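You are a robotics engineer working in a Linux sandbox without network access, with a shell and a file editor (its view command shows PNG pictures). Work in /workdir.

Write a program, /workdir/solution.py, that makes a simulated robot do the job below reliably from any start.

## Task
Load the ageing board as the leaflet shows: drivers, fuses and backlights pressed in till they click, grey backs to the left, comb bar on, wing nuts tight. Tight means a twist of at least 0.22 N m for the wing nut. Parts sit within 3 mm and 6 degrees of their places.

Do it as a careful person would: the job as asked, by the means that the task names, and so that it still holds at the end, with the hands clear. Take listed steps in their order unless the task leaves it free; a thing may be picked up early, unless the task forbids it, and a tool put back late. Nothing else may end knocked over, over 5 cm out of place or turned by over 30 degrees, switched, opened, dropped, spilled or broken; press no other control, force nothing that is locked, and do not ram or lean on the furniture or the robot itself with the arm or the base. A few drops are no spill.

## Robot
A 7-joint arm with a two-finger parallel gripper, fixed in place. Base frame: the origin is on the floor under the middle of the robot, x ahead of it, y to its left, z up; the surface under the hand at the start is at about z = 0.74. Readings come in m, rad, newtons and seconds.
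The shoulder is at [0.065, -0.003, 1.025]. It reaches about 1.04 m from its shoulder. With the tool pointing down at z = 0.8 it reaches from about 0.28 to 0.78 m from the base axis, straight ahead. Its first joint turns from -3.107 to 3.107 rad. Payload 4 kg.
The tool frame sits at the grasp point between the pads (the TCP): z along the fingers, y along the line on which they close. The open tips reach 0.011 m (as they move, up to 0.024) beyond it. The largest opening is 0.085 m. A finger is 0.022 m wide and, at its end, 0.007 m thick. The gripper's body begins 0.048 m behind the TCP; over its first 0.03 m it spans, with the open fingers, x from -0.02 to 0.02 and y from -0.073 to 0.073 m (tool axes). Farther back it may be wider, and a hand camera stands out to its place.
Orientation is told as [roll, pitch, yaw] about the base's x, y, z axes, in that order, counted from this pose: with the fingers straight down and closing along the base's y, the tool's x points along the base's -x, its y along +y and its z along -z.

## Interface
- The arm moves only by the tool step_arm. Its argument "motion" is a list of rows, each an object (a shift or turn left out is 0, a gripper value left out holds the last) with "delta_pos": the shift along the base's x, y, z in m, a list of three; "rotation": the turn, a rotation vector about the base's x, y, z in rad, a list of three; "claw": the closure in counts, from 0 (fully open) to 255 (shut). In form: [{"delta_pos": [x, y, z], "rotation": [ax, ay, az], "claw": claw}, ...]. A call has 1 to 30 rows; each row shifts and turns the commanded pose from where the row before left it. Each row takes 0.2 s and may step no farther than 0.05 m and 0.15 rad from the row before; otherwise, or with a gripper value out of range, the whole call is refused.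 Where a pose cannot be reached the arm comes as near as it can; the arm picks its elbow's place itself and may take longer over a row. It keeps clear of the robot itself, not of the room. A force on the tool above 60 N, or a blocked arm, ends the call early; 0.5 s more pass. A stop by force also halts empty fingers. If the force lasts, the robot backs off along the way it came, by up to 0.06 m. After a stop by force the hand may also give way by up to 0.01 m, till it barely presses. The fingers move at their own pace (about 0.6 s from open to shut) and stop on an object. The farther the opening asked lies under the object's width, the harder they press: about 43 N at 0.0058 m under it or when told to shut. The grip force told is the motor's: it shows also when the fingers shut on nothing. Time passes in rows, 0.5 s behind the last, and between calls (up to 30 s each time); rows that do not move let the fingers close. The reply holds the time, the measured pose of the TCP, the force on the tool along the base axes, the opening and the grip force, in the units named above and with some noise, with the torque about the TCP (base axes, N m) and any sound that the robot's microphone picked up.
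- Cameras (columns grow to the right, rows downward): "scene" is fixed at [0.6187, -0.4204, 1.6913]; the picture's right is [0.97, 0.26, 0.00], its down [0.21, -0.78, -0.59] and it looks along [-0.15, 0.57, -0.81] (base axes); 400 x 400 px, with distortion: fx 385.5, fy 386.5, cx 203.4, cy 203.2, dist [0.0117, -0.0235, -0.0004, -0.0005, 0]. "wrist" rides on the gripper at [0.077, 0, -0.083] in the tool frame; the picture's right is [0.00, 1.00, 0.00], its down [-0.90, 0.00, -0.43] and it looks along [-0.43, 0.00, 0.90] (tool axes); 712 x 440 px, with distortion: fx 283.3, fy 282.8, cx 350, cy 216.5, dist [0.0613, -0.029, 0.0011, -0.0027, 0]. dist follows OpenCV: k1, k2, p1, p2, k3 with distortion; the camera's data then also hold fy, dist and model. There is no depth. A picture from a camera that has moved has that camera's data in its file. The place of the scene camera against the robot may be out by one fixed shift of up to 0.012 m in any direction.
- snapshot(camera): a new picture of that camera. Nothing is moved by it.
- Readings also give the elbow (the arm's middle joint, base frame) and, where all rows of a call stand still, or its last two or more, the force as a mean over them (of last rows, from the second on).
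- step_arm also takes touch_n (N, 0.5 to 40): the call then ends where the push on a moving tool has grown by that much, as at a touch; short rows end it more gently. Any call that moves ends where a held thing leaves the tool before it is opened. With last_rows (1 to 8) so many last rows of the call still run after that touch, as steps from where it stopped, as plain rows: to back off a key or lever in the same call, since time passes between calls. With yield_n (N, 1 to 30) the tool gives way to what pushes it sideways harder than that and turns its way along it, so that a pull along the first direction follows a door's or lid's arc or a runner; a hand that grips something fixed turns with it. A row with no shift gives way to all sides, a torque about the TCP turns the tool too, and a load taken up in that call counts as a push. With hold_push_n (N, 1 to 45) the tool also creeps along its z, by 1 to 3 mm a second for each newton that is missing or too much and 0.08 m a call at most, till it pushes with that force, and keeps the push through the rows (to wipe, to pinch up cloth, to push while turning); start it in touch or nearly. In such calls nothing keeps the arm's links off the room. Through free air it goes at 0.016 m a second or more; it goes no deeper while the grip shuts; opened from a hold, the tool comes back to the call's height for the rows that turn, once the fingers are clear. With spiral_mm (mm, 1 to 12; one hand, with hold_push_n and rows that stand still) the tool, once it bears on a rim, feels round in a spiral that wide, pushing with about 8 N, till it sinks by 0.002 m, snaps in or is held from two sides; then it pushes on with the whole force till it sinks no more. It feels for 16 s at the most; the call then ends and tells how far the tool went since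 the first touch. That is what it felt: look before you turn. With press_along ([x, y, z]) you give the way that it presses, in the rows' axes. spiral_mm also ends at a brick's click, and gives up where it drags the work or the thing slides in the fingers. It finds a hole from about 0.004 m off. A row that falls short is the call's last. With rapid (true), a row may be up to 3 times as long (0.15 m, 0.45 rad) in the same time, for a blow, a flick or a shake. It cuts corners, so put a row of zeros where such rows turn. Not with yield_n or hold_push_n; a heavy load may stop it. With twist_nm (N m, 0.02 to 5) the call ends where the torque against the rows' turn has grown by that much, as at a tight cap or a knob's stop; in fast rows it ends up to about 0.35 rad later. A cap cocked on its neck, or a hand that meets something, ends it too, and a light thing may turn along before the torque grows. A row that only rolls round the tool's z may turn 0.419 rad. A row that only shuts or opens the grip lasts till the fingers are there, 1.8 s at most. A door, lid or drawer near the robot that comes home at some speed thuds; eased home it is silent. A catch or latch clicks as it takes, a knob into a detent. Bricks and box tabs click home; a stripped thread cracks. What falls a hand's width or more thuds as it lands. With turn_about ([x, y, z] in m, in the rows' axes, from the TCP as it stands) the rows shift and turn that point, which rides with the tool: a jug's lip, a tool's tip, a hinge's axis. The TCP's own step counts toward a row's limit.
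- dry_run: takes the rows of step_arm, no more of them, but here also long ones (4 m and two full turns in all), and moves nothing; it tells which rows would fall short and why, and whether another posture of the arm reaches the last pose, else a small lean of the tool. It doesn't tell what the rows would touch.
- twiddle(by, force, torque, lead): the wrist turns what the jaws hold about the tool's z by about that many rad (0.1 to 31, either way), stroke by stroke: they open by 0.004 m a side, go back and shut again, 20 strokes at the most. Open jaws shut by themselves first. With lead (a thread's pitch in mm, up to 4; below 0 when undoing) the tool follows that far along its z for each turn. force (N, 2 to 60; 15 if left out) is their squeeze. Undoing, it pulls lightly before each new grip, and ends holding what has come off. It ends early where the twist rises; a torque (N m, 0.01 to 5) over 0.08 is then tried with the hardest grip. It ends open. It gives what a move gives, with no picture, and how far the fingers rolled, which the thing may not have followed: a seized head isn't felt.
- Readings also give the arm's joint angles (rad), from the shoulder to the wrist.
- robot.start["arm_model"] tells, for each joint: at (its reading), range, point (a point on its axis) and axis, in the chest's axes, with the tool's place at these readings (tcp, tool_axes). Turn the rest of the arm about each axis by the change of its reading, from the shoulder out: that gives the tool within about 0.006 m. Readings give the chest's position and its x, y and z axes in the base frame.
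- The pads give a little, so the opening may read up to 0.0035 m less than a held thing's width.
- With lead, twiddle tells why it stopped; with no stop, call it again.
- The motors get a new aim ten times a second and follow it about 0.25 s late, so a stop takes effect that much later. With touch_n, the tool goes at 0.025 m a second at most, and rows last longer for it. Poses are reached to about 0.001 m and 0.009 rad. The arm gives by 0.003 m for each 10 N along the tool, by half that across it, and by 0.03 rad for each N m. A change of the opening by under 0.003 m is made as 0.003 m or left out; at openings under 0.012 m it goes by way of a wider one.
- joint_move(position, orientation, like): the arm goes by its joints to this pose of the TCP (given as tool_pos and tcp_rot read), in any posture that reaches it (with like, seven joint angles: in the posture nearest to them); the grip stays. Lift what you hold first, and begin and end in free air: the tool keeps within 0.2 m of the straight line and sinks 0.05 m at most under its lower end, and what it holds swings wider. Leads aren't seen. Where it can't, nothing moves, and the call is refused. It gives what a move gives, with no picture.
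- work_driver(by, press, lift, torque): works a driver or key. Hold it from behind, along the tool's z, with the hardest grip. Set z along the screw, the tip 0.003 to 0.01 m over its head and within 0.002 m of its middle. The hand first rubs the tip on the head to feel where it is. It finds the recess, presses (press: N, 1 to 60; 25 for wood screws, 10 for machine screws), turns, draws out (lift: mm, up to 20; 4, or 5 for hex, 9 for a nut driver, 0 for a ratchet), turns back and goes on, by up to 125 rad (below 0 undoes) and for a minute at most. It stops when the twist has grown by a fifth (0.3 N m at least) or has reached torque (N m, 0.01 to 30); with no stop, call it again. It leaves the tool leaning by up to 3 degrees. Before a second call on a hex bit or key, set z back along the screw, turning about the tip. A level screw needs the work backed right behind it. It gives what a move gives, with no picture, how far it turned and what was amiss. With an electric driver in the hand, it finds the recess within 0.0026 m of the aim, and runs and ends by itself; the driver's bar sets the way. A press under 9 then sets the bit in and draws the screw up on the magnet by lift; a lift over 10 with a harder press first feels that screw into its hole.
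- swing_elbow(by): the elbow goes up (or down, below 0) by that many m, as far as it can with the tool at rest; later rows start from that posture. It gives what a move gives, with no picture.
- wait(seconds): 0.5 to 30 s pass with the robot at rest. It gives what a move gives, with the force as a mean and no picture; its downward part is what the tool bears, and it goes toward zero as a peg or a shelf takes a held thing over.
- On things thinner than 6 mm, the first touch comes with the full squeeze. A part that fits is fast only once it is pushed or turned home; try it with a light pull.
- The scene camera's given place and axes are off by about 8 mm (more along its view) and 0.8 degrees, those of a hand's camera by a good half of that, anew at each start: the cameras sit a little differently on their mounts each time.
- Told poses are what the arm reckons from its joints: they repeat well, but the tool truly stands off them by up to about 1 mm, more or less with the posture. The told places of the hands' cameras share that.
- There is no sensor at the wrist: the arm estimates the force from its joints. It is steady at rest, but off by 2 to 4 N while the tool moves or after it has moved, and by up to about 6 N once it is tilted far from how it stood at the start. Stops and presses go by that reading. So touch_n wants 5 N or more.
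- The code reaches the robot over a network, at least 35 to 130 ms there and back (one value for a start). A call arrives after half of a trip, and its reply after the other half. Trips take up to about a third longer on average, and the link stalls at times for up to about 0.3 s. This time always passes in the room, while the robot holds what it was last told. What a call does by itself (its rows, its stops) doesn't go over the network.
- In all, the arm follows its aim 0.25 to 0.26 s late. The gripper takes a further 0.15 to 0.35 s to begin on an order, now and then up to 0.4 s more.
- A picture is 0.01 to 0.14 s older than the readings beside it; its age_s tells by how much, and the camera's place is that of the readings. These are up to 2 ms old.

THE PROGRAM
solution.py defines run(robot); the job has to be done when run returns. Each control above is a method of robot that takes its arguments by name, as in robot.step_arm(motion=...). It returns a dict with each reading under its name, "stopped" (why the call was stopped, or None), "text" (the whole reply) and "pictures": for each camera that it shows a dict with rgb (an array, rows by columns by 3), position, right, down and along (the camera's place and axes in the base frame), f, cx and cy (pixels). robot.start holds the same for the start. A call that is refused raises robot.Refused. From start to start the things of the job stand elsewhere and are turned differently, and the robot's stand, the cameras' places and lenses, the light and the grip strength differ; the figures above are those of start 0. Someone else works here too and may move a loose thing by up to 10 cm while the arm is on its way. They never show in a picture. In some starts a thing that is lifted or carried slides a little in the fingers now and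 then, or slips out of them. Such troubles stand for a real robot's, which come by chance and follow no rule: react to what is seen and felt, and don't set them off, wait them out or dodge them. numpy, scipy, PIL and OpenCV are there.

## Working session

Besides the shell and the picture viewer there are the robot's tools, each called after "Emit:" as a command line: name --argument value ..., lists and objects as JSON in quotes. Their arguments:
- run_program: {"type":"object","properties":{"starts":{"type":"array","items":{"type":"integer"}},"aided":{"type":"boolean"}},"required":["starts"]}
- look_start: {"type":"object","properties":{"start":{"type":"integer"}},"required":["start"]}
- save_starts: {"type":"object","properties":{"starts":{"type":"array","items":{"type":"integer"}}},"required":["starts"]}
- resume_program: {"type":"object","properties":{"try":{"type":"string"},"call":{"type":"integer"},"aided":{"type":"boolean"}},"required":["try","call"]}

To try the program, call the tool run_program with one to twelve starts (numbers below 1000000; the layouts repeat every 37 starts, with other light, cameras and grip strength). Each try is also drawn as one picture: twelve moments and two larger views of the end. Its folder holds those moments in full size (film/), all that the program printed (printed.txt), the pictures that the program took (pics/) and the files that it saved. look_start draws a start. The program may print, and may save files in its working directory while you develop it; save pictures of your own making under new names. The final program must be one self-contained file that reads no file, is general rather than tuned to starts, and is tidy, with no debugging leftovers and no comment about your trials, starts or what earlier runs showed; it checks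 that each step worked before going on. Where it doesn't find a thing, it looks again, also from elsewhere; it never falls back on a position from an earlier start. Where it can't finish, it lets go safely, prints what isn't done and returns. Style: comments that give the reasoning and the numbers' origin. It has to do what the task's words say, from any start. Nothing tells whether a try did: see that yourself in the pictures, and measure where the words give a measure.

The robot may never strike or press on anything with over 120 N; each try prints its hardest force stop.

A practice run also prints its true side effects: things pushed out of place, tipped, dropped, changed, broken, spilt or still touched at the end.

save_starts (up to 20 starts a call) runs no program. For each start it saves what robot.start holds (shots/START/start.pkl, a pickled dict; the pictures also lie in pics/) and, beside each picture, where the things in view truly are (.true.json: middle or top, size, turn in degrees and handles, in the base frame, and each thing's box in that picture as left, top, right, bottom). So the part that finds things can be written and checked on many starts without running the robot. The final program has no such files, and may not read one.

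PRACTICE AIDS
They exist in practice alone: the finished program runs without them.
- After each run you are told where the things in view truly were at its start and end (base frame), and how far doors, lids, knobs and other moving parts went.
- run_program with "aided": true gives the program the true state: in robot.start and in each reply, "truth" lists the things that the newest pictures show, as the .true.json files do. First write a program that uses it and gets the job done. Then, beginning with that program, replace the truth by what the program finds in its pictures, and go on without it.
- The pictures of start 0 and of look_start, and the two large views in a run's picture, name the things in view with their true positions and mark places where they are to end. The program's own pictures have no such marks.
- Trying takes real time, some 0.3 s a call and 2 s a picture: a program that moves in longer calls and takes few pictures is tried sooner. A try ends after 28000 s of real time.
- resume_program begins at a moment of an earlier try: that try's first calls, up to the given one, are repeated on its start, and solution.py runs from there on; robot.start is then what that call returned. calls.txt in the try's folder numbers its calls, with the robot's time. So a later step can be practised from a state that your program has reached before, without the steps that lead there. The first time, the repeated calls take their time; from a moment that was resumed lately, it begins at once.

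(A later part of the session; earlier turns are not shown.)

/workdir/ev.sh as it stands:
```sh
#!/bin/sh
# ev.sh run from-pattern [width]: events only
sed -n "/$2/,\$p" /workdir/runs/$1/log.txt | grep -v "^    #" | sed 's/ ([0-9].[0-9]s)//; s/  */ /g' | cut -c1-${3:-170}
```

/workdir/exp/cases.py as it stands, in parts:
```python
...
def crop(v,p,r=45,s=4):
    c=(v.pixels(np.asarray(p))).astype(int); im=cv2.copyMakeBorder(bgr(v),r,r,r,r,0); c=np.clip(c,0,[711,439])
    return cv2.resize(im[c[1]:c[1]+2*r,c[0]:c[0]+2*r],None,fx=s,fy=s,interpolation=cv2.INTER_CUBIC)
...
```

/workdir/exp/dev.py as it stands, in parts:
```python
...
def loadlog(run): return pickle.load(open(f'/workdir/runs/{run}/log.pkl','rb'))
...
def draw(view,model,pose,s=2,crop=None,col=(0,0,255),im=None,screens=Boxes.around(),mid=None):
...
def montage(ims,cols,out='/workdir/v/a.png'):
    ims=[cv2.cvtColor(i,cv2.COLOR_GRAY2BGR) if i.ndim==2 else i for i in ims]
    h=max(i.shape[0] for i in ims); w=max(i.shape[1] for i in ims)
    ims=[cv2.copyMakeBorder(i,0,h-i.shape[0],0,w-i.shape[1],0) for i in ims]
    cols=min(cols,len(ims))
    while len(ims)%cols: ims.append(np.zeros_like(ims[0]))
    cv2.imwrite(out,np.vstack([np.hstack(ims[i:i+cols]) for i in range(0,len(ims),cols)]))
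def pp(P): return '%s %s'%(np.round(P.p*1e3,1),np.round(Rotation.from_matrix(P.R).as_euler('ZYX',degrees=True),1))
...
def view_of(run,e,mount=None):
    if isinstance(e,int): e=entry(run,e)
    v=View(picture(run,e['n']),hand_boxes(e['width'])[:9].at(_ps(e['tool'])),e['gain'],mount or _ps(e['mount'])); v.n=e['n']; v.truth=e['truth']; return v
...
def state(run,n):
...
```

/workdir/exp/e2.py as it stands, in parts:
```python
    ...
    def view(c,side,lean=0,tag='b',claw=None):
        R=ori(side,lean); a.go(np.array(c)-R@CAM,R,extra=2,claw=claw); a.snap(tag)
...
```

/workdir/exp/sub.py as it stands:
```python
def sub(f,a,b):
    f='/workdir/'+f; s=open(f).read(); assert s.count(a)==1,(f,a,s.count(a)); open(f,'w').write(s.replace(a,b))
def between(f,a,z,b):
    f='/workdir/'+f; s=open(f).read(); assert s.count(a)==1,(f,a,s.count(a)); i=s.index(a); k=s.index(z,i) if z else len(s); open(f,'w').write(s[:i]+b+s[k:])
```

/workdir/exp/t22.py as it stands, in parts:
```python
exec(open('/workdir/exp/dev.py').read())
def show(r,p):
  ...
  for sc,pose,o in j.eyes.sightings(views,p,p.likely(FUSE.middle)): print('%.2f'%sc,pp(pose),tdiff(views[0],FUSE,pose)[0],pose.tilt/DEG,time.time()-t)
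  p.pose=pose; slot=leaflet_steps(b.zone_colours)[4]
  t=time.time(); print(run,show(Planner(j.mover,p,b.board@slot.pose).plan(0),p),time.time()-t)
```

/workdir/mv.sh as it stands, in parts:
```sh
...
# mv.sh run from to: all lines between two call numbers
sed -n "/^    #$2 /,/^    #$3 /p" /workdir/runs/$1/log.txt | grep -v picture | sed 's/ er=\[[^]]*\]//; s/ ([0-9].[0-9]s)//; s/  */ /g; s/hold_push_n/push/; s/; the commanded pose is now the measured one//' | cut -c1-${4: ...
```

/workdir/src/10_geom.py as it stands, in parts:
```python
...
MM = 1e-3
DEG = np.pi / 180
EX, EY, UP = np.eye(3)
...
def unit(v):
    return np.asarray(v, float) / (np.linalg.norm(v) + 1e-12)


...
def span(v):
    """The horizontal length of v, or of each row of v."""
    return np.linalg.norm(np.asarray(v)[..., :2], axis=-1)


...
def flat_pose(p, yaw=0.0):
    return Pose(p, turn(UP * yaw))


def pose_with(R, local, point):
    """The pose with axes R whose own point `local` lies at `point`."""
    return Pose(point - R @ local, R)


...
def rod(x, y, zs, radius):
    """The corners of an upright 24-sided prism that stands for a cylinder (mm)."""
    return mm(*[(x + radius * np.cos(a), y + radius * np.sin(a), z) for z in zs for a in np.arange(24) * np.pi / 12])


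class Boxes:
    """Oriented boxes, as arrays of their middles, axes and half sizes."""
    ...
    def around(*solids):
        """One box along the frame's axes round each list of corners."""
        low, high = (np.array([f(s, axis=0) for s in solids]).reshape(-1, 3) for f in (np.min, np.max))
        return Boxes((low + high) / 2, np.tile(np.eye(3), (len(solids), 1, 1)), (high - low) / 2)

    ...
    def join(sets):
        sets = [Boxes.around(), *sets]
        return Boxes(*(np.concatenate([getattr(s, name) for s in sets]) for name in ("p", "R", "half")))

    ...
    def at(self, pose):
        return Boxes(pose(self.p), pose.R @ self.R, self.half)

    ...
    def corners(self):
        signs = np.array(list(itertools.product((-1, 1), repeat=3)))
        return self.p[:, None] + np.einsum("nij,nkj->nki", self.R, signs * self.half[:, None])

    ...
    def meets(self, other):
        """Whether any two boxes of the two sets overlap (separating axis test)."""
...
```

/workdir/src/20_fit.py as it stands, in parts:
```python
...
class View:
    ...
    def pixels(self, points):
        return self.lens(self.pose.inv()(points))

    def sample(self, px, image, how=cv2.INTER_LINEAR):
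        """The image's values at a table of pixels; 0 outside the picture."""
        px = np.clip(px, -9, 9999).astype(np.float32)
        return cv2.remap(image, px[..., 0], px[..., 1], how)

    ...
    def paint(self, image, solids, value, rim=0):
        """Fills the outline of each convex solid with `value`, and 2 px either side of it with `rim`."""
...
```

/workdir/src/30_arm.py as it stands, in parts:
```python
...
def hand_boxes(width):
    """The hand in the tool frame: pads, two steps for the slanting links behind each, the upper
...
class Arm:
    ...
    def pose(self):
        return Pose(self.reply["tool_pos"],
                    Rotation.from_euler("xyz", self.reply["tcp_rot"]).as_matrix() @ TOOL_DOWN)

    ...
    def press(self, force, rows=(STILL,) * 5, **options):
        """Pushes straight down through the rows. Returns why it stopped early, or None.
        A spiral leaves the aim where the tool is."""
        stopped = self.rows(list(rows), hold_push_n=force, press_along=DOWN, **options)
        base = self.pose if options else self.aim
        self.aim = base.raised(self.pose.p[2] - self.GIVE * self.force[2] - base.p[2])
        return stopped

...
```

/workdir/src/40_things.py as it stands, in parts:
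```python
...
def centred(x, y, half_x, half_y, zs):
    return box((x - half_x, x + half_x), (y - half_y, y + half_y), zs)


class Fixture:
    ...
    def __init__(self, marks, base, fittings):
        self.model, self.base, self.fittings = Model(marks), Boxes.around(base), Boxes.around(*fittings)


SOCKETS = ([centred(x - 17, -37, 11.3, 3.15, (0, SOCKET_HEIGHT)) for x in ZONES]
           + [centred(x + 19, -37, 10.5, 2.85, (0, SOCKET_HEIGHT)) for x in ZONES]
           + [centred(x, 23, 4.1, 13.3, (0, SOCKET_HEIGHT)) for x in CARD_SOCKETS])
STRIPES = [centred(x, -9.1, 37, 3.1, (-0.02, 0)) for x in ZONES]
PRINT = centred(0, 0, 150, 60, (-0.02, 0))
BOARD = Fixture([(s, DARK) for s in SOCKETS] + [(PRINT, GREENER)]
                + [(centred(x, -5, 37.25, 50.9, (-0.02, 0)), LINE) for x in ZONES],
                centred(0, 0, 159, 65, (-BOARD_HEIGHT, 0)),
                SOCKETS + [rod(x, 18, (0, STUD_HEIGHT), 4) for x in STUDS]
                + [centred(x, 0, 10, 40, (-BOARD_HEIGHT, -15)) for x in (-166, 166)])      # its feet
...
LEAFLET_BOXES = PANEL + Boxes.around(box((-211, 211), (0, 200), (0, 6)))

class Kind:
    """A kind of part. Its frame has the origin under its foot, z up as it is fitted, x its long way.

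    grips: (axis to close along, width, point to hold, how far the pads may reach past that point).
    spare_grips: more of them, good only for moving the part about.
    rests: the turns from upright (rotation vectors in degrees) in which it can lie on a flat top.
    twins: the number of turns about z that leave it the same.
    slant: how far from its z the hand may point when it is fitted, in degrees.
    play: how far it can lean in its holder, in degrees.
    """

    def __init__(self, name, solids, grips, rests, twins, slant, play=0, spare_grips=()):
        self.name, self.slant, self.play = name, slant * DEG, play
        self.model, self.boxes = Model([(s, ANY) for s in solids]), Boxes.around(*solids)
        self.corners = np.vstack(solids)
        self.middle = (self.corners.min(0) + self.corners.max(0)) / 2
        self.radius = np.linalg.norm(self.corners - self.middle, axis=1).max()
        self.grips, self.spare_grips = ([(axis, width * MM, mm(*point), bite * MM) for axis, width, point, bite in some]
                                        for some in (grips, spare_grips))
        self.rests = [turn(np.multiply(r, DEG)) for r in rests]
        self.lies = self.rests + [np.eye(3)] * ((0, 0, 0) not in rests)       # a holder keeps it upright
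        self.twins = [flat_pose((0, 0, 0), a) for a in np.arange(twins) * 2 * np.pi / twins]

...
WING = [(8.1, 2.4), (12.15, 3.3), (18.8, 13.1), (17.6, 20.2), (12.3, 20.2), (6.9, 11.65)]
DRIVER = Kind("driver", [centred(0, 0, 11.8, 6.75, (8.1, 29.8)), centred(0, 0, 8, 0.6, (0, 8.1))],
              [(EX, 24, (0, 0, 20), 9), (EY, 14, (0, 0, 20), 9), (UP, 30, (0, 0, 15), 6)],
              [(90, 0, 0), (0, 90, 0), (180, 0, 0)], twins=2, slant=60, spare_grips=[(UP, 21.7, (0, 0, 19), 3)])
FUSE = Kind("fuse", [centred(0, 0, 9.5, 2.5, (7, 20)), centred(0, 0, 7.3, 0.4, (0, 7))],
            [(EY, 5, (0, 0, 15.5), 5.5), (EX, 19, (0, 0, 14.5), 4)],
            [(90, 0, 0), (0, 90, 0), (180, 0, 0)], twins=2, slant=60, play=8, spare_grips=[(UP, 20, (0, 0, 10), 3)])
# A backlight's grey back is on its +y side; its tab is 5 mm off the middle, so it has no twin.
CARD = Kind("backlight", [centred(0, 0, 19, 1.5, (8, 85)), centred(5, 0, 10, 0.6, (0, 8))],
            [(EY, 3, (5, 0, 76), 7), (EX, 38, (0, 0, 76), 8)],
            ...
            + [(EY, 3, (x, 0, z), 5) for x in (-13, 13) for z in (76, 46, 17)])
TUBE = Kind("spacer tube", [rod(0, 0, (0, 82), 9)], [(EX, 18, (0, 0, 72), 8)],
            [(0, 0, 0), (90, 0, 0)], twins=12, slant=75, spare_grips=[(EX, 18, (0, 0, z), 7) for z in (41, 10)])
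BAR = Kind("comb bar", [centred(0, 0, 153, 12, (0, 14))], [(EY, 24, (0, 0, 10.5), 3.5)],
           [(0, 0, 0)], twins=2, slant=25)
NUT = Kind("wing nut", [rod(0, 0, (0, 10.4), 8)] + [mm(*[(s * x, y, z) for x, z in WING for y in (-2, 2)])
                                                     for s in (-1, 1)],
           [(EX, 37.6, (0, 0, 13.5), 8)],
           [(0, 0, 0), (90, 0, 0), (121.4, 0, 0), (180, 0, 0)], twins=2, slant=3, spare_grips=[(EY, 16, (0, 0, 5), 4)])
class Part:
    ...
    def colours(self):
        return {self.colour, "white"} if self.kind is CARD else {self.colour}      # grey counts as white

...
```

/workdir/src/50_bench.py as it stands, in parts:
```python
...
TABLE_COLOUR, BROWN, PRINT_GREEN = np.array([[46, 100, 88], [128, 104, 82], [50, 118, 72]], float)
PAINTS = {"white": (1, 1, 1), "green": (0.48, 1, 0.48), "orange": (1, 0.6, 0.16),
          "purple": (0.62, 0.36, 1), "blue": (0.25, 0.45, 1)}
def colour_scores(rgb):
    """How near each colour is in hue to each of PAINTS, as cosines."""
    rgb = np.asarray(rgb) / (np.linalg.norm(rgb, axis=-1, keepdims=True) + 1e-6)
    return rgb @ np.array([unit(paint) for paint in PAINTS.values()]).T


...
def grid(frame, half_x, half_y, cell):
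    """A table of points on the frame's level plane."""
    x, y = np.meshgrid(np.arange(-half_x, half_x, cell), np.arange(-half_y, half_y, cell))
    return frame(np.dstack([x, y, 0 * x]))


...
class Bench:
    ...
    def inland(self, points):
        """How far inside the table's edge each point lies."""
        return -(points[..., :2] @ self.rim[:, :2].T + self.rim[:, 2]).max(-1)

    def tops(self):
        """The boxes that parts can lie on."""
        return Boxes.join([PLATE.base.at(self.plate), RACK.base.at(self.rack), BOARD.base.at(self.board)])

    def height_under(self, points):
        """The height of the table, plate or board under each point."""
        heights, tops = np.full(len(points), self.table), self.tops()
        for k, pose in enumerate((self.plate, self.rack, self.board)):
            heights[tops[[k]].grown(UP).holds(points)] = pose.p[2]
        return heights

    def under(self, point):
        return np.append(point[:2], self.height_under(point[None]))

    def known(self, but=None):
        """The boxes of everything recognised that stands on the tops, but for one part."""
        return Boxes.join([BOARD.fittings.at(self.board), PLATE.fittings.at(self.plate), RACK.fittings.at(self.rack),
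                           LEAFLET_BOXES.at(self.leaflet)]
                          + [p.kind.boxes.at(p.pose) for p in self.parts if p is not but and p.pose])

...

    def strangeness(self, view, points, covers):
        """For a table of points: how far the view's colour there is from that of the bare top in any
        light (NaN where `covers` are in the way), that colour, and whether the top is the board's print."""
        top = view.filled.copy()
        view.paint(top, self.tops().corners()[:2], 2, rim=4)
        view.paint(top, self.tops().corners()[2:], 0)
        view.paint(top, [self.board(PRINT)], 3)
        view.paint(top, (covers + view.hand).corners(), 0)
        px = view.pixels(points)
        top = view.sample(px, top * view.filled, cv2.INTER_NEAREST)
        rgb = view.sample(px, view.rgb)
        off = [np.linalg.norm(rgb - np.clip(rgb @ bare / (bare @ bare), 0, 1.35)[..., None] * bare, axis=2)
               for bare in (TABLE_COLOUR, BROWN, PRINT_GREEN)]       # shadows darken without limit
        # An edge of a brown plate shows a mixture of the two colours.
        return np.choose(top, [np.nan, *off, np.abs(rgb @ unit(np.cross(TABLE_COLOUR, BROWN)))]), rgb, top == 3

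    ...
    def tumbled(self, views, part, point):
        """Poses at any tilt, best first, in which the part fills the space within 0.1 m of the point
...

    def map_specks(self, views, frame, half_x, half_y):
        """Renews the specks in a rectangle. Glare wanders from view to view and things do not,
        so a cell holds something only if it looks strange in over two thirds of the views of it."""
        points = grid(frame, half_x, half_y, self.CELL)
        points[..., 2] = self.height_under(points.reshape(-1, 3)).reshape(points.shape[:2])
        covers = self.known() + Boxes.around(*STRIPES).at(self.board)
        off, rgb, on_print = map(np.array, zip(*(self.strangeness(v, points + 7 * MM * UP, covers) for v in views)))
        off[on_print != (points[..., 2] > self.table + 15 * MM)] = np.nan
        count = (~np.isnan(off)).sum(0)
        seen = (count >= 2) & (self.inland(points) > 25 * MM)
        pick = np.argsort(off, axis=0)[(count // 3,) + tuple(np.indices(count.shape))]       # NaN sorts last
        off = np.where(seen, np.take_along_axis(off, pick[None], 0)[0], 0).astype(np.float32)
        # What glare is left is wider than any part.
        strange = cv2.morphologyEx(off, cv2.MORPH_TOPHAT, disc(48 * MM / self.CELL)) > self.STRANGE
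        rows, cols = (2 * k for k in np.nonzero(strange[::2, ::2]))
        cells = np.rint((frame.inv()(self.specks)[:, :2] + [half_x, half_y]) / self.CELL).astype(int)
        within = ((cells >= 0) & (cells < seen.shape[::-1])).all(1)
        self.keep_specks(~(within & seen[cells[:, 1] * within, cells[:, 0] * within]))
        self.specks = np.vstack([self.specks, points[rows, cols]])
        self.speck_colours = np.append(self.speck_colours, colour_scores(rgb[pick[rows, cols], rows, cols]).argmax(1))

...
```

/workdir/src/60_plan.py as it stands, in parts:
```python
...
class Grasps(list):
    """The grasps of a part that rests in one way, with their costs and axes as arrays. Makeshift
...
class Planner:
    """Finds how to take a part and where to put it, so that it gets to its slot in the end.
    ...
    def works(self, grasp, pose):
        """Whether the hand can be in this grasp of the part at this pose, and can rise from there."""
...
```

View /workdir/start0/pics/000_scene.png

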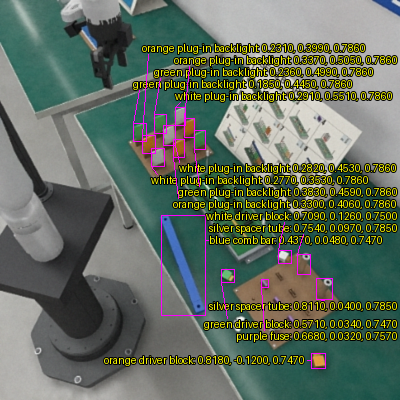

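```bash
cd /workdir && ls runs | tail -12; ls runs/022_start1; ./ev.sh 022_start22 '== white driver' | head -90
```

```text
016_start2
017_start2
018_start2
019_start2
020_start3
021_start3
022_start0
022_start1
022_start2
022_start22
022_start5
022_start6
calls.txt
film
film.png
log.pkl
log.txt
pics
printed.txt
solution.py
== white driver
 plan driver w=24 open=34 pick yaw -45 lean 0 -> stage yaw -0 lean 1 at [448. 351. 747.] tilt 90 hand [ 0. 18.3 19.8]
 refit #103 driver share 1.00 moved [-0.1 -0.2 0.3] rot [ 0.1 0. -0. ] TRUTH white dri d=[ 0.2 0.1 -0.2] tilt 90/91 yaw 27.0
 in_hand #111 foot d(tool)=[-0.7 -0.2 -0.5] rot [-0.1 -5. 0.1] shares [0.77 0.98] TRUTH white dri d=[0.2 0.3 1.3] tilt 89/95 yaw 128.0
 revisit driver -> [449.7 350.9 747.3] [128.7 0.9 91.4]
 plan driver w=30 open=40 pick yaw -91 lean 60 -> stage yaw 149 lean -31 at [477. 455. 752.] tilt 90 hand [14.8 15.7 15. ]
 refit #123 driver share 0.99 moved [-0.1 0.2 0.1] rot [ 0.1 0. -0.1] TRUTH white dri d=[-0.2 0.6 -0. ] tilt 90/91 yaw 129.0
 in_hand #132 foot d(tool)=[-0. 0.1 0.5] rot [ 0. -0.8 -0. ] shares [0.9 0.85] TRUTH white dri d=[-0.3 0.2 -0.2] tilt 90/90 yaw -178.0
 revisit driver -> [476.9 454. 751.6] [-161.3 -89.6 -97.4]
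 plan driver w=14 open=24 pick yaw 60 lean 50 -> HOME yaw -81 lean -40 at [452. -55. 763.] tilt 0 hand [15.2 -0. 31.7]
 refit #144 driver share 0.94 moved [ 0.3 -0.3 0.1] rot [-0.1 0. 0. ] TRUTH white dri d=[-0.1 0.9 0.3] tilt 90/90 yaw 101.0
 in_hand #153 foot d(tool)=[-0.3 0.2 0.4] rot [0. 0. 0.] shares [0.78 0.7 ] TRUTH white dri d=[-0.1 0.3 0.2] tilt 1/0 yaw -90.0
 board_near #153 d=[-0. 0.5 0.2]
 line_up tool home [452. -70.4 795.3]
 seat white driver True d=[-0. -0.4 0.5]
 refit #161 driver share 0.85 moved [-0.3 1.2 0.1] rot [ 0.1 0.1 -0.3] TRUTH white dri d=[ 0.4 -1.1 0.8] tilt 0/0 yaw -90.0
== green driver
 plan driver w=24 open=34 pick yaw -33 lean 40 -> HOME yaw 16 lean -39 at [ 452. -133. 763.] tilt 0 hand [-0. 18. 30.7]
 refit #165 driver share 1.00 moved [ 0.1 -0.1 0.1] rot [-0.1 -0. -0.1] TRUTH green dri d=[ 0.1 -0. 0.4] tilt 79/79 yaw -173.0
 in_hand #173 foot d(tool)=[-0.5 -0. 0.7] rot [-0.1 -0.7 0. ] shares [0.95 0.8 ] TRUTH green dri d=[ 0.9 -0.3 0.2] tilt 1/1 yaw -89.0
 board_near #173 d=[0. 0.1 0.4]
 line_up tool home [ 470.1 -133. 794.3]
 seat green driver True d=[-0.6 0.2 -0.1]
 refit #181 driver share 0.92 moved [-0.8 0.1 -0.1] rot [ 0. -0. 0.1] TRUTH green dri d=[ 0.9 -0.1 0.9] tilt 0/0 yaw -89.0
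== orange driver
 plan driver w=24 open=34 pick yaw 39 lean 25 -> stage yaw -90 lean 24 at [389. 430. 747.] tilt 90 hand [ 0. 20.7 18.6]
 refit #185 driver share 0.84 moved [-0.2 0.1 0.2] rot [ 0. 0.1 -0. ] TRUTH orange dr d=[0.6 0.1 0.1] tilt 90/89 yaw 80.0
 !! Mover.go: Trouble('a move was stopped: stopped in row 20: the held thing left the tool; the commanded pose is now the measured one')
 !! Job.set_down: Trouble('a move was stopped: stopped in row 20: the held thing left the tool; the commanded pose is now the measured one')
 recovered likely [398.9 422.9 746.9] [47.6 -0.2 90.5]
 examine for orange driver at [410. 413. 747.]
 revisit driver -> None
 examine for orange driver at [444. 386. 740.]
 match #202 orange driver n=45 score 0.93 [431.1 395.8 746.5] [51.4 -0. 89.5] TRUTH orange dr d=[0.2 0.5 0.3] tilt 90/90 yaw 51.0
 plan driver w=24 open=34 pick yaw 102 lean 50 -> HOME yaw 24 lean -40 at [ 452. -211. 763.] tilt 0 hand [ 0. 18.1 31.6]
 refit #208 driver share 0.85 moved [0.1 0. 0.2] rot [0. 0. 0.] TRUTH orange dr d=[0.1 0.4 0.2] tilt 90/90 yaw 51.0
 in_hand #217 foot d(tool)=[-0.5 0. 0.5] rot [ 0. -0.5 -0. ] shares [0.82 0.76] TRUTH orange dr d=[1.3 0.4 0.4] tilt 0/1 yaw -90.0
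 board_near #217 d=[-0. 0.1 0.2]
 line_up tool home [ 470.5 -210.9 794.8]
 seat orange driver True d=[-0.5 -0.2 -0.3]
 refit #226 driver share 0.93 moved [-0.9 0.1 -0.1] rot [-0. 0. -0.] TRUTH orange dr d=[ 1. -0.1 0.8] tilt 0/0 yaw -90.0
== fuse of the white zone
 plan fuse w=5 open=15 pick yaw -48 lean 0 -> HOME yaw -79 lean 0 at [452. -91. 764.] tilt 0 hand [-0. 0. 34.4]
 refit #230 fuse share 0.85 moved [-2. -0.7 -0.1] rot [-0. -0.7 0.3] TRUTH purple fu d=[ 1.5 0.6 -0.6] tilt 8/1 yaw -90.0
 in_hand #238 foot d(tool)=[-0.4 0. -0.2] rot [ 0. -0.1 -0. ] shares [0.85 0.67] TRUTH purple fu d=[0.1 0.9 0.1] tilt 2/0 yaw -90.0
 board_near #238 d=[0.1 0.2 0.2]
 line_up tool home [452. -90.9 798.7]
 seat fuse of the white zone True d=[-0. -0.6 1.1]
 refit #246 fuse share 0.98 moved [-0.3 0.5 0. ] rot [ 0. 1.8 -0. ] TRUTH purple fu d=[ 0.4 -0.5 0.7] tilt 0/2 yaw -90.0
== fuse of the green zone
 plan fuse w=5 open=15 pick yaw -44 lean 0 -> HOME yaw -69 lean 0 at [ 452. -169. 764.] tilt 0 hand [-0. 0. 34.4]
 refit #250 fuse share 0.83 moved [-1.9 -0.5 -0.1] rot [-0. -3.2 0.2] TRUTH purple fu d=[ 1.4 0.4 -0.6] tilt 8/3 yaw -90.0
 !! Job.pick: Trouble('a move was stopped: stopped in row 5: the held thing left the tool; the commanded pose is now the measured one')
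 recovered likely [ 444.4 -455. 744.7] [-89.8 0. 3.1]
 revisit fuse -> [ 443.9 -454.7 744.7] [-88.6 3.4 -1.3]
 plan fuse w=5 open=15 pick yaw -43 lean -5 -> HOME yaw -70 lean -2 at [ 452. -169. 764.] tilt 0 hand [-1.2 -0. 36.9]
 refit #267 fuse share 0.33 moved [0.6 1.9 0.1] rot [-0. 0. 0.] TRUTH purple fu d=[ 6.3 -1.6 3.2] tilt 44/4 yaw -90.0
 !! Job.pick: Trouble('the fuse is not where it was')
 recovered likely [ 443.9 -454.7 744.7] [-88.6 3.4 -1.3]
 revisit fuse -> [ 444. -454.8 744.5] [-88.6 3.2 -1.2]
 plan fuse w=5 open=15 pick yaw -43 lean 0 -> HOME yaw -70 lean 3 at [ 452. -169. 764.] tilt 0 hand [-1.2 -0. 37.4]
 refit #280 fuse share 0.52 moved [-0.5 -1.7 -0. ] rot [ 0. -0. -0.1] TRUTH purple fu d=[7.3 2. 3.6] tilt 44/3 yaw -90.0
 !! Job.pick: Trouble('something keeps the fingers off the fuse')
 recovered likely [ 443.5 -456.4 744.4] [-88.7 3.2 -1.2]
 examine for purple fuse at [ 444. -457. 754.]
 match #287 purple fuse n=5 score 0.60 [ 455.1 -452.9 743.2] [93. -5.5 3.3] TRUTH purple fu d=[-4.8 -1.2 4.8] tilt 43/6 yaw -90.0
 revisit fuse -> [ 455.1 -452.9 743.2] [93. -5.5 3.3]
 plan fuse w=5 open=15 pick yaw -42 lean 0 -> HOME yaw -70 lean 6 at [ 452. -169. 764.] tilt 0 hand [ 2.1 0. 37.3]
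 refit #297 fuse share 0.51 moved [1. 0.5 0. ] rot [-0. 0. -0.2] TRUTH purple fu d=[-5.7 -1.7 4.8] tilt 43/6 yaw -90.0
 !! Job.pick: Trouble('the fuse is not in the fingers as it should be')
 in_hand #306 foot d(tool)=[-0.7 0.3 0.4] rot [-0. -0.1 0. ] shares [0.46 0.7 ] TRUTH purple fu d=[-0.6 -2.5 2.2] tilt 15/6 yaw -87.0
 recovered likely [ 456.1 -452.4 743.2] [92.8 -5.5 3.3]
 examine for purple fuse at [ 457. -453. 753.]
 match #315 purple fuse n=11 score 0.93 [ 449.3 -456.9 745.3] [92.1 -1.4 86.9] TRUTH purple fu d=[0.7 0.6 0.2] tilt 87/87 yaw -88.0
 revisit fuse -> [ 449.3 -456.9 745.3] [92.1 -1.4 86.9]
 !! Planner.plan: Trouble('the fuse cannot be gripped where it lies')
 recovered likely [ 449.3 -456.9 745.3] [92.1 -1.4 86.9]
 revisit fuse -> [ 449.2 -457.1 745.4] [92.1 -1.5 87.1]
 plan fuse w=19 open=29 pick yaw 47 lean -0 -> stage yaw 89 lean -3 at [ 312. -486. 742.] tilt 90 hand [ 0. 24.1 15.7]
 refit #332 fuse share 0.96 moved [-0. -0. -0.] rot [-0. 0. -0.2] TRUTH purple fu d=[0.8 0.7 0.1] tilt 87/87 yaw -88.0
 in_hand #338 foot d(tool)=[-0.4 -0.1 0.2] rot [-0. 0.3 -0. ] shares [0.55 0.48] TRUTH purple fu d=[0.7 0.9 0.5] tilt 90/90 yaw -56.0
 revisit fuse -> [ 311.8 -485.1 741.3] [125.3 -1.7 84.4]
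 plan fuse w=19 open=29 pick yaw -89 lean -5 -> stage yaw 0 lean 1 at [ 325. -589. 742.] tilt 90 hand [ 0. 23.4 16.6]
 refit #350 fuse share 0.65 moved [ 0.2 -0.2 -0. ] rot [ 0. -0. -0.] TRUTH purple fu d=[-0.1 0.6 -0.2] tilt 87/84 yaw -56.0
 in_hand #356 foot d(tool)=[-2.9 -0.1 1.3] rot [ 0. 16.7 -0. ] shares [0.46 0.77] TRUTH purple fu d=[ 1.3 -2.2 5. ] tilt 93/107 yaw 28.0
 !! Mover.go: Trouble('there is no clear way for the hand')
 !! Eyes.revisit: Trouble('there is no clear way for the hand')
 !! Job.load: Trouble('there is no clear way for the hand')
END cpu 38
```

```bash
cd /workdir && for r in 022_start1 022_start5 022_start0; do echo $r; grep -E "line_up|touch_n': 8|hold_push|seat " runs/$r/log.txt | sed 's/ er=\[[^]]*\]//; s/ e=\[[^]]*\]//; s/ ([0-9].[0-9]s)//; s/  */ /g; s/hold_push_n/push/; s/; the commanded pose is now the measured one//; s/ t=[0-9]*//; s/Tz=[^ ]* //' | cut -c1-170 | head -$([ $r = 022_start1 ] && echo 38 || echo 22); done
```

```text
022_start1
 line_up tool home [369.9 340.5 795. ]
 #127 4{'touch_n': 8} p=[369.6 340.4 796.4] F=[-0.3 -0.5 3.8] w=14.1 
 #128 5{'push': 20} p=[369.6 340.3 795.1] F=[-0.95 -3.65 17.26] w=14.1 ['heard: snap']
 seat white driver True d=[-0.3 -0.2 0.1]
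 line_up tool home [426.5 309.4 797.2]
 #168 3{'touch_n': 8} p=[426.1 309.1 798.1] F=[-1.5 -2. 3.8] w=24.1 
 #169 5{'push': 20} p=[426.2 309.3 797.7] F=[-2.67 -4.32 17.48] w=24.1 
 #170 5{'push': 30} p=[425.9 309.1 797. ] F=[-5.34 -5.51 27.97] w=24.1 ['heard: snap']
 seat green driver True d=[-0.6 -0.3 -0.2]
 line_up tool home [480.9 253.6 797. ]
 #225 4{'touch_n': 8} p=[480.9 253.3 798.3] F=[-0.7 0.3 3.2] w=24.1 
 #226 5{'push': 20} p=[481.2 253.5 797.9] F=[-2.47 -0.79 17.43] w=24.1 
 #227 5{'push': 30} p=[480.5 253.5 796.6] F=[-5.35 -1.91 27.85] w=24.1 ['heard: snap']
 seat orange driver True d=[-0.4 -0.1 -0.4]
 line_up tool home [384.3 326.2 798.8]
 #246 3{'touch_n': 8} p=[384.3 326.4 805.2] F=[ 0.4 -0.8 3.3] w=5.2 ['touch']
 #247 5{'push': 12, 'spiral_mm': 3} p=[384.7 326.6 804. ] F=[-0.51 -1.05 8.91] w=5.2 ['the tool went since the first touch: [0.0005, 0.0004, -0.0013]']
 #248 5{'push': 20} p=[385.7 326.3 802.5] F=[-9.23 -1.12 17.35] w=5.2 
 #249 5{'push': 30} p=[385.5 326.2 799.1] F=[-10.51 -3.18 27.21] w=5.2 ['heard: snap']
 seat fuse of the white zone True d=[ 1.2 -0. 0.3]
 line_up tool home [439.3 271.4 798.8]
 #268 3{'touch_n': 8} p=[439.3 271.1 804.4] F=[0.4 0.1 0. ] w=5.2 ['touch']
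 #269 5{'push': 20} p=[439.6 270.9 800.1] F=[-3.02 -2.11 14.28] w=5.2 ['heard: snap']
 seat fuse of the green zone True d=[ 0.3 -0.5 1.3]
 line_up tool home [494.3 215.7 798.4]
 #289 3{'touch_n': 8} p=[494.5 215.7 804.8] F=[-0.2 1. 2.8] w=5.2 ['touch']
 #290 5{'push': 12, 'spiral_mm': 3} p=[495.1 216.1 803. ] F=[-1.69 0.37 9.44] w=5.2 ['the tool went since the first touch: [0.0006, 0.0004, -0.0017]']
 #291 5{'push': 20} p=[495.5 215.9 802.3] F=[-7.82 -2.43 17.86] w=5.2 
 #292 5{'push': 30} p=[495.7 215.9 798.5] F=[-10.04 -4.27 26.77] w=5.2 ['heard: snap']
 seat fuse of the orange zone True d=[1.4 0.2 0.1]
 line_up tool home [391.8 397.6 853.7]
 #309 4{'touch_n': 8} p=[392.7 397.6 859.9] F=[0.7 2. 3.2] w=38.1 ['touch']
 #310 5{'push': 20} p=[392.4 397.8 859.5] F=[-1.28 -1.5 16.97] w=38.1 
 #311 5{'push': 30} p=[391.4 398.2 853.7] F=[-2.41 -3.91 24.97] w=38.1 ['heard: snap']
 seat white backlight 1 True d=[-0.4 0.6 0. ]
 line_up tool home [413.5 383.2 858.6]
 #331 3{'touch_n': 8} p=[413.4 383.2 864.2] F=[-1.5 1.4 2.6] w=3.0 ['touch']
 #332 5{'push': 20} p=[413.4 383.5 858.8] F=[-2.25 -1.04 13.79] w=3.0 ['heard: snap']
022_start5
 line_up tool home [404.3 306. 795.6]
 #130 3{'touch_n': 8} p=[404.5 306.1 799.9] F=[2.8 2.4 0.7] w=13.9 ['touch']
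 #131 5{'push': 20} p=[404.5 306.2 799.3] F=[ 1.66 -1.25 17.14] w=13.9 
 #132 5{'push': 30} p=[404.9 305.6 798.2] F=[ 0.4 -4.52 28.12] w=13.9 ['heard: snap']
 seat white driver False d=[ 0.6 -0.4 2.6]
 line_up tool home [399.7 310.9 797.9]
 #141 3{'touch_n': 8} p=[399.8 310.8 804.6] F=[ 2.9 1.9 -0.2] w=13.9 ['touch']
 #142 5{'push': 20} p=[400.2 310.5 804.3] F=[ 1.35 -2.86 16.88] w=13.9 
 #143 5{'push': 30} p=[400.3 310.3 804.2] F=[ 0.34 -5.73 28.51] w=13.9 
 #144 5{'push': 38} p=[400.5 310.2 804. ] F=[-0.19 -6.87 36.57] w=13.9 
 #145 5{'push': 45} p=[401.4 309.3 798.8] F=[ 0.63 -7.7 40.53] w=13.9 
 seat white driver False d=[ 1.7 -1.6 0.9]
 line_up tool home [404.1 306.1 794.8]
 #154 4{'touch_n': 8} p=[403.8 306.8 795.9] F=[1. 0.8 3. ] w=13.9 
 #155 5{'push': 20} p=[403.9 306.8 795.5] F=[-0.57 -2.13 17.41] w=13.9 
 #156 5{'push': 30} p=[403.8 306.6 794.7] F=[-3.33 -4.02 28.25] w=13.9 ['heard: snap']
 seat white driver True d=[-0.3 0.5 -0.1]
 !! Job.line_up: Trouble('a move was stopped: stopped in row 6: the held thing left the tool')
022_start0
 line_up tool home [439.8 270.9 795.1]
 #133 4{'touch_n': 8} p=[439.5 270.5 796.5] F=[ 2.7 -0.9 5.7] w=14.0 
 #134 5{'push': 20} p=[439.7 270.7 796.2] F=[ 1.74 -1.86 18.4 ] w=14.0 
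 #135 5{'push': 30} p=[439.6 270.9 795.2] F=[ 1.05 -3.32 27.17] w=14.0 ['heard: snap']
 seat white driver True d=[-0.2 0. 0.1]
 line_up tool home [496.7 238.6 797.3]
 #154 4{'touch_n': 8} p=[496.1 238.3 798.5] F=[ 0.2 -1.1 1.6] w=24.0 
 #155 5{'push': 20} p=[496.4 238.5 798. ] F=[-1.76 -2.1 16.93] w=24.0 
 #156 5{'push': 30} p=[496.6 238.1 797. ] F=[-2.34 -3.62 28.45] w=24.0 ['heard: snap']
 seat green driver True d=[-0.1 -0.5 -0.3]
 line_up tool home [550.3 182.3 799.1]
 #194 3{'touch_n': 8} p=[550.3 182. 800. ] F=[ 3.7 -1.2 3.7] w=24.0 
 #195 5{'push': 20} p=[550.6 182.1 799.5] F=[ 1.04 -1.92 17.14] w=24.0 
 #196 5{'push': 30} p=[550.3 181.8 798.6] F=[-2.1 -3.7 28.37] w=24.0 ['heard: snap']
 seat orange driver True d=[-0. -0.5 -0.5]
 line_up tool home [454.7 256. 798.4]
 #215 3{'touch_n': 8} p=[455. 255.4 804.8] F=[4. 0.2 1.2] w=5.3 ['touch']
 #216 5{'push': 12, 'spiral_mm': 3} p=[455. 255.5 803.2] F=[1.15 0.23 9.19] w=5.3 ['the tool went since the first touch: [-0.0001, 0.0, -0.0016]', 'stopped in row 5: it s
 #217 5{'push': 20} p=[455. 255.7 802.8] F=[-2.49 -1.08 17.68] w=5.3 
 #218 5{'push': 30} p=[455.2 256. 802.7] F=[-5.47 -2.45 28.84] w=5.3 
 #219 5{'push': 38} p=[455.1 255.6 798.8] F=[-6.14 -6.12 35.17] w=5.3 ['heard: snap']
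 seat fuse of the white zone True d=[ 0.4 -0.4 0.4]
```

```bash
cd /workdir && grep -h "spiral_mm" runs/0{18,19,20,21,22}_*/log.txt | grep -o "'stopped[^']*'" | sed 's/row [0-9]*/row N/' | sort | uniq -c; grep -h "spiral_mm" runs/0{18,19,20,21,22}_*/log.txt | wc -l;  grep -h "spiral_mm" runs/0{18,19,20,21,22}_*/log.txt | grep -o "'the tool went.*" | cut -c35-120; grep -ho "'heard[^']*'" runs/0*/log.txt | sort | uniq -c; grep -ho "'stopped[^']*'" runs/0*/log.txt | sed 's/row [0-9]*/row N/' | sort | uniq -c
```

```text
      4 'stopped in row N: it sank and bears again, or is held from two sides; the commanded pose is now the measured one'
7
ch: [0.0002, -0.0002, -0.0799]']
ch: [-0.0026, 0.0001, -0.01]', 'stopped in row 5: it sank and bears again, or is held 
ch: [0.0023, 0.0013, -0.0129]', 'stopped in row 5: it sank and bears again, or is held
ch: [-0.0013, -0.001, 0.0]', 'stopped in row 5: it sank and bears again, or is held fr
ch: [-0.0001, 0.0, -0.0016]', 'stopped in row 5: it sank and bears again, or is held f
ch: [0.0005, 0.0004, -0.0013]']
ch: [0.0006, 0.0004, -0.0017]']
      1 'heard: pop'
     36 'heard: snap'
      1 'heard: thud'
      8 'stopped in row N: it sank and bears again, or is held from two sides; the commanded pose is now the measured one'
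      4 'stopped in row N: the held thing left the tool; the commanded pose is now the measured one'
      7 'stopped in row N: the torque grew by the amount asked; the commanded pose is now the measured one'
      1 'stopped'
      1 'stopped: the grip shut on nothing'
```

```bash
cd /workdir && cat > exp/t23.py <<'E'
exec(open('/workdir/exp/dev.py').read())
run='022_start22'; ns=[e['n'] for e in loadlog(run)]; k=ns.index(287); j=state(run,287); b=j.bench
p=[p for p in b.parts if p.kind is FUSE and p.pose is None][0]
views=[view_of(run,n) for n in ns[k:k+3]]
pt=np.array([.450,-.455,.757])
print([t for t in views[0].truth if 'fuse' in t['name']])
ims=[crop(v,pt,36,5) for v in views]
G=b.tumbled(views,p,pt)
for g in G[:8]: print(pp(g),g.tilt/DEG,(g(FUSE.middle)-pt)*1e3)
ims+=[draw(v,FUSE.model,G[0],5,180) for v in views]
montage(ims,3)
E
python exp/t23.py
```

```text
[{'name': 'purple fuse', 'centre': [0.451, -0.455, 0.758], 'size': [0.019, 0.005, 0.02], 'yaw': -90.0, 'tilt': 43, 'foot_top_z': [0.749, 0.767]}]
[ 455.3 -467.3  761.4] [129.8 -76.6 151.6] 101.72706478730316 [ 3.474 -2.671  2.32 ]
[ 454.1 -467.8  759.3] [ -2.1  81.7 -98.5] 91.22793743179176 [ 2.988 -2.878  2.049]
[ 454.2 -467.8  759.5] [ -10.3   81.7 -107.2] 92.45505820196924 [ 3.052 -2.899  2.098]
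[ 455.5 -467.3  761.1] [127.5 -77.5 154.5] 101.22504358083317 [ 3.582 -2.73   2.117]
[ 454.5 -467.8  759.7] [ -14.9   82.6 -113.3] 92.93348695755556 [ 3.035 -2.924  2.187]
[ 453.1 -467.6  759.9] [ -21.7   82.4 -114.5] 93.13675226095056 [ 2.648 -2.667  2.316]
[ 455.1 -467.4  760.8] [130.3 -77.9 149.8] 100.40809663612447 [ 3.436 -2.708  2.03 ]
[ 453.4 -467.8  760. ] [ -25.2   80.5 -119.2] 94.60660343745742 [ 2.699 -2.839  2.246]
```

View /workdir/v/a.png

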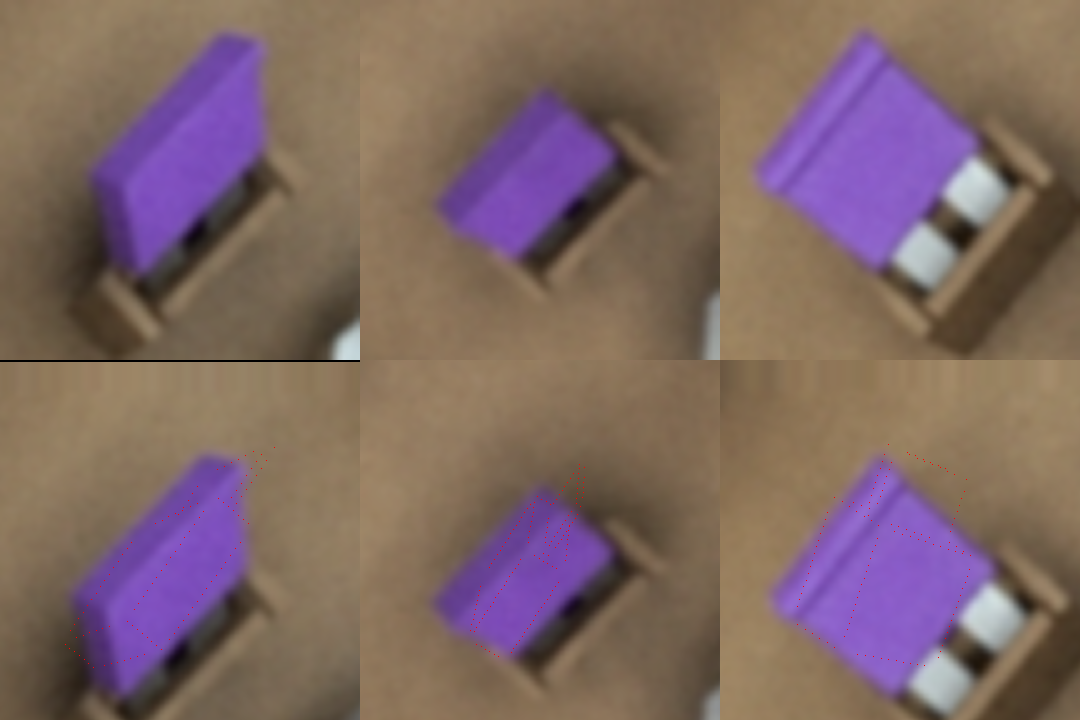

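```bash
cd /workdir && cat > /tmp/e.py <<'E'
exec(open('/workdir/exp/sub.py').read())
f='src/50_bench.py'
between(f,'    def strangeness(self, view, points, covers):','    def map_specks','''    def strangeness(self, view, px, covers):
        """For a table of pixels: how far the view's colour there is from that of the bare top in any
        light (NaN where `covers` are in the way), that colour, and whether the top is the board's print."""
        top = view.filled.copy()
        view.paint(top, self.tops().corners()[:2], 2, rim=4)
        view.paint(top, self.tops().corners()[2:], 0)
        view.paint(top, [self.board(PRINT)], 3)
        view.paint(top, (covers + view.hand).corners(), 0)
        top = view.sample(px, top * view.filled, cv2.INTER_NEAREST)
        rgb = view.sample(px, view.rgb)
        off = [np.linalg.norm(rgb - np.clip(rgb @ bare / (bare @ bare), 0, 1.35)[..., None] * bare, axis=2)
               for bare in (TABLE_COLOUR, BROWN, PRINT_GREEN)]       # shadows darken without limit
        # An edge of a brown plate shows a mixture of the two colours.
        return np.choose(top, [np.nan, *off, np.abs(rgb @ unit(np.cross(TABLE_COLOUR, BROWN)))]), rgb, top == 3

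    def evidence(self, view, part):
        """A picture of the evidence for the part: 1 where its colour shows and no known thing accounts for
        that, -1 where a bare top shows, and in between where the part could be behind something."""
        image, px = np.full(view.shape, -1, np.float32), np.dstack(np.indices(view.shape)[::-1])
        view.paint(image, self.known().corners(), -0.3, rim=-0.3)
        for colour in sorted(part.colours, key="white".__ne__):
            covers = [p.kind.boxes.at(p.pose) for p in self.parts if p.pose and colour in p.colours]
            covers += [Boxes.around(s).at(self.board) for s, c in zip(STRIPES, self.zone_colours) if c == colour]
            covers += [BOARD.fittings[len(SOCKETS):].at(self.board)] * (colour == "white")
            off, rgb, _ = self.strangeness(view, px, Boxes.join(covers + [LEAFLET_BOXES.at(self.leaflet)]))
            image[np.isnan(off) & (image < 0)] = 0
            image[(off > self.STRANGE) & (colour_scores(rgb).argmax(-1) == list(PAINTS).index(colour))] = 1
        return cv2.GaussianBlur(image, (0, 0), 1)

    def tumbled(self, views, part, point):
        """Poses at any tilt, best first, in which the part's body covers the most evidence in all views.
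        Each starts in a spot near the point that shows the part's colour from all sides, and climbs
        from there by random steps."""
        kind, chance = part.kind, np.random.default_rng(0)
        images = [self.evidence(view, part) for view in views]
        spots = (grid(flat_pose([*point[:2], self.table]), 0.11, 0.11, 3 * MM).reshape(-1, 1, 3)
                 + np.arange(0, 0.12, 3 * MM)[:, None] * UP)
        odds = np.mean([view.sample(view.pixels(spots), image) for view, image in zip(views, images)], axis=0)
        odds *= (odds > 0.5) & (self.inland(spots) > 0) & (spots[..., 2] >= self.height_under(spots[:, 0])[:, None])
        if np.count_nonzero(odds) < 4:
            return []

        def covered(p, R):
            points, normals = p[:, None] + (kind.skin - kind.middle) @ R.mT, kind.normals @ R.mT
            return sum((np.maximum((normals @ unit(view.pose.p - point)), 0)
                        * view.sample(view.pixels(points), image)).sum(1) for view, image in zip(views, images))

        p = chance.choice(spots.reshape(-1, 3), 240, p=(odds ** 6).ravel() / (odds ** 6).sum())
        R = Rotation.from_quat(chance.normal(size=(len(p), 4))).as_matrix()
        score = covered(p, R)
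        for scale in np.geomspace(1, 0.05, 200):
            step = scale * chance.normal(size=(len(p), 6)) * chance.random((len(p), 1))
            q, S = p + 0.4 * kind.radius * step[:, :3], Rotation.from_rotvec(step[:, 3:]).as_matrix() @ R
            new = covered(q, S)
            gain = new > score
            p[gain], R[gain], score[gain] = q[gain], S[gain], new[gain]
        return [pose_with(R[k], kind.middle, p[k]) for k in np.argsort(-score)]

''')
sub(f,"(self.strangeness(v, points + 7 * MM * UP, covers) for v in views)))","(self.strangeness(view, view.pixels(points + 7 * MM * UP), covers)\n                                                 for view in views)))")
f='src/40_things.py'
sub(f,'''class Kind:
''','''def skin(solids, count=240):
    """Points spread evenly over the surfaces of convex solids, and the normals there."""
    hulls = [ConvexHull(solid) for solid in solids]
    faces = np.vstack([hull.points[hull.simplices] for hull in hulls])
    areas = np.cumsum(np.linalg.norm(np.cross(faces[:, 1] - faces[:, 0], faces[:, 2] - faces[:, 0]), axis=1))
    k = np.searchsorted(areas, (np.arange(count) + 0.5) / count * areas[-1])
    shares = np.random.default_rng(0).dirichlet((1, 1, 1), count)
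    return np.einsum("nk,nki->ni", shares, faces[k]), np.vstack([hull.equations[:, :3] for hull in hulls])[k]


class Kind:
''')
sub(f,'''    grips: (axis''','''    body, blade: convex solids. The body has the part's colour; the blade, if any, goes into a socket.
    grips: (axis''')
sub(f,'''    def __init__(self, name, solids, grips, rests, twins, slant, play=0, spare_grips=()):
        self.name, self.slant, self.play = name, slant * DEG, play
''','''    def __init__(self, name, body, blade, grips, rests, twins, slant, play=0, spare_grips=()):
        self.name, self.slant, self.play, solids = name, slant * DEG, play, body + blade
        self.skin, self.normals = skin(body)
''')
sub(f,"(8.1, 29.8)), centred(0, 0, 8, 0.6, (0, 8.1))]","(8.1, 29.8))], [centred(0, 0, 8, 0.6, (0, 8.1))]")
sub(f,"(7, 20)), centred(0, 0, 7.3, 0.4, (0, 7))]","(7, 20))], [centred(0, 0, 7.3, 0.4, (0, 7))]")
sub(f,"(8, 85)), centred(5, 0, 10, 0.6, (0, 8))]","(8, 85))], [centred(5, 0, 10, 0.6, (0, 8))]")
sub(f,"[rod(0, 0, (0, 82), 9)], [(EX","[rod(0, 0, (0, 82), 9)], [], [(EX")
sub(f,"[centred(0, 0, 153, 12, (0, 14))], [(EY","[centred(0, 0, 153, 12, (0, 14))], [], [(EY")
sub(f,"for s in (-1, 1)],\n           [(EX, 37.6","for s in (-1, 1)], [],\n           [(EX, 37.6")
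E
python /tmp/e.py; python -c "import numpy; print(numpy.__version__)"; time python exp/t23.py; grep -n ndimage src/*.py
```

```text
2.3.5
[{'name': 'purple fuse', 'centre': [0.451, -0.455, 0.758], 'size': [0.019, 0.005, 0.02], 'yaw': -90.0, 'tilt': 43, 'foot_top_z': [0.749, 0.767]}]
[ 461.6 -457.8  767.9] [  84.7  -11.  -131.4] 130.50102254377524 [ 4.266 -0.805  4.368]
[ 461.7 -457.9  767.5] [  83.4  -10.1 -130.5] 129.7109714355351 [ 4.251 -0.889  4.078]
[ 461.7 -457.8  767.7] [  83.8  -10.8 -130.8] 129.91475302529935 [ 4.339 -0.766  4.275]
[ 461.8 -457.8  767.2] [  84.6  -10.9 -129.5] 128.63373502399665 [ 4.272 -0.818  3.947]
[ 461.7 -457.2  768. ] [  86.4   -9.6 -131.5] 130.80473094281194 [ 4.327 -0.618  4.478]
[ 461.6 -457.5  768. ] [  86.1  -11.3 -132.6] 131.6164956900785 [ 4.307 -0.672  4.357]
[ 461.6 -457.7  767.5] [  85.2  -10.5 -131.9] 131.0386652013151 [ 4.278 -0.896  3.956]
[ 461.3 -457.6  768.1] [  84.1   -8.8 -133.3] 132.6443116433769 [ 4.149 -0.771  4.344]
src/10_geom.py:7:from scipy import ndimage
real	0m2.102s
user	0m2.145s
sys	0m0.182s
```

```bash
cd /workdir && sed -i 's/from scipy import ndimage\n//; /^from scipy import ndimage/d' src/10_geom.py && python - <<'E'
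exec(open('/workdir/exp/sub.py').read())
sub('src/50_bench.py',"points, normals = p[:, None] + (kind.skin - kind.middle) @ R.mT, kind.normals @ R.mT","points, normals = p[:, None] + (kind.skin - kind.middle) @ R.swapaxes(1, 2), kind.normals @ R.swapaxes(1, 2)")
sub('src/50_bench.py',"np.maximum((normals @ unit(view.pose.p - point)), 0)","np.maximum(normals @ unit(view.pose.p - point), 0)")
E
time python exp/t22.py
```

```text
022_start2 w=22 c=3.4 pick yaw -100 lean -40 roll -0 -> stage lean 50 hand [13.4 28.6 19. ] 2.576617479324341
022_start5 w=30 c=2.9 pick yaw -92 lean -0 roll 0 -> stage lean -9 hand [-3.8 23.4 15. ] 2.63812518119812
022_start6 w=24 c=1.8 pick yaw -113 lean -40 roll -1 -> stage lean -40 hand [-0.  26.5  6.9] 2.639145612716675
0.68 [ 444.1 -455.4  744.4] [-89.    1.9  -0.9] [6.699 0.691 3.653] 2.11305935785819 0.02037191390991211
0.69 [ 448.5 -453.3  745.1] [94.4 -6.6 24.6] [-1.732 -1.015  3.888] 25.43615709878295 0.43770623207092285
0.87 [ 443.3 -454.3  749.9] [-89.7   2.  -43.3] [ 0.835 -0.455  0.844] 43.32461005245385 3.1620378494262695
022_start22 None 3.8683712482452393
real	0m15.662s
user	0m15.772s
sys	0m0.107s
```

```bash
cd /workdir && sed -i 's/  p.pose=pose; slot=/  b.enter(p,pose); slot=/' exp/t22.py && python exp/t22.py | tail -1
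```

```text
022_start22 None 11.015691757202148
```

```bash
cd /workdir && cat >> exp/t22.py <<'E'
  P=Planner(j.mover,p,b.board@slot.pose)
  for ms in (False,True):
    G=Grasps(FUSE,p.pose,b.under(p.middle)[2],ms)
    import collections
    print(ms,len(G),collections.Counter((round(g.width*1e3),P.works(g,p.pose),not (hand_boxes(g.opening)+hand_boxes(g.width)).at(p.pose@g.hand).meets(P.obstacles)) for g in G))
  print(b.specks[span(b.specks-p.middle)<0.04]*1e3)
E
python exp/t22.py | tail -12
```

```text
022_start2 w=22 c=3.4 pick yaw -100 lean -40 roll -0 -> stage lean 50 hand [13.4 28.6 19. ] 2.577481746673584
022_start5 w=30 c=2.9 pick yaw -92 lean -0 roll 0 -> stage lean -9 hand [-3.8 23.4 15. ] 2.674294948577881
022_start6 w=24 c=1.8 pick yaw -113 lean -40 roll -1 -> stage lean -40 hand [-0.  26.5  6.9] 3.07867169380188
0.68 [ 444.1 -455.4  744.4] [-89.    1.9  -0.9] [6.699 0.691 3.653] 2.11305935785819 0.028509855270385742
0.69 [ 448.5 -453.3  745.1] [94.4 -6.6 24.6] [-1.732 -1.015  3.888] 25.43615709878295 0.513892650604248
0.87 [ 443.3 -454.3  749.9] [-89.7   2.  -43.3] [ 0.835 -0.455  0.844] 43.32461005245385 3.471961498260498
022_start22 None 10.419894456863403
False 528 Counter({(5, False, False): 264, (19, True, True): 132, (19, False, False): 108, (19, np.False_, True): 24})
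True 496 Counter({(5, False, False): 288, (19, True, True): 80, (20, False, False): 62, (19, False, False): 60, (19, np.False_, True): 6})
[]
```

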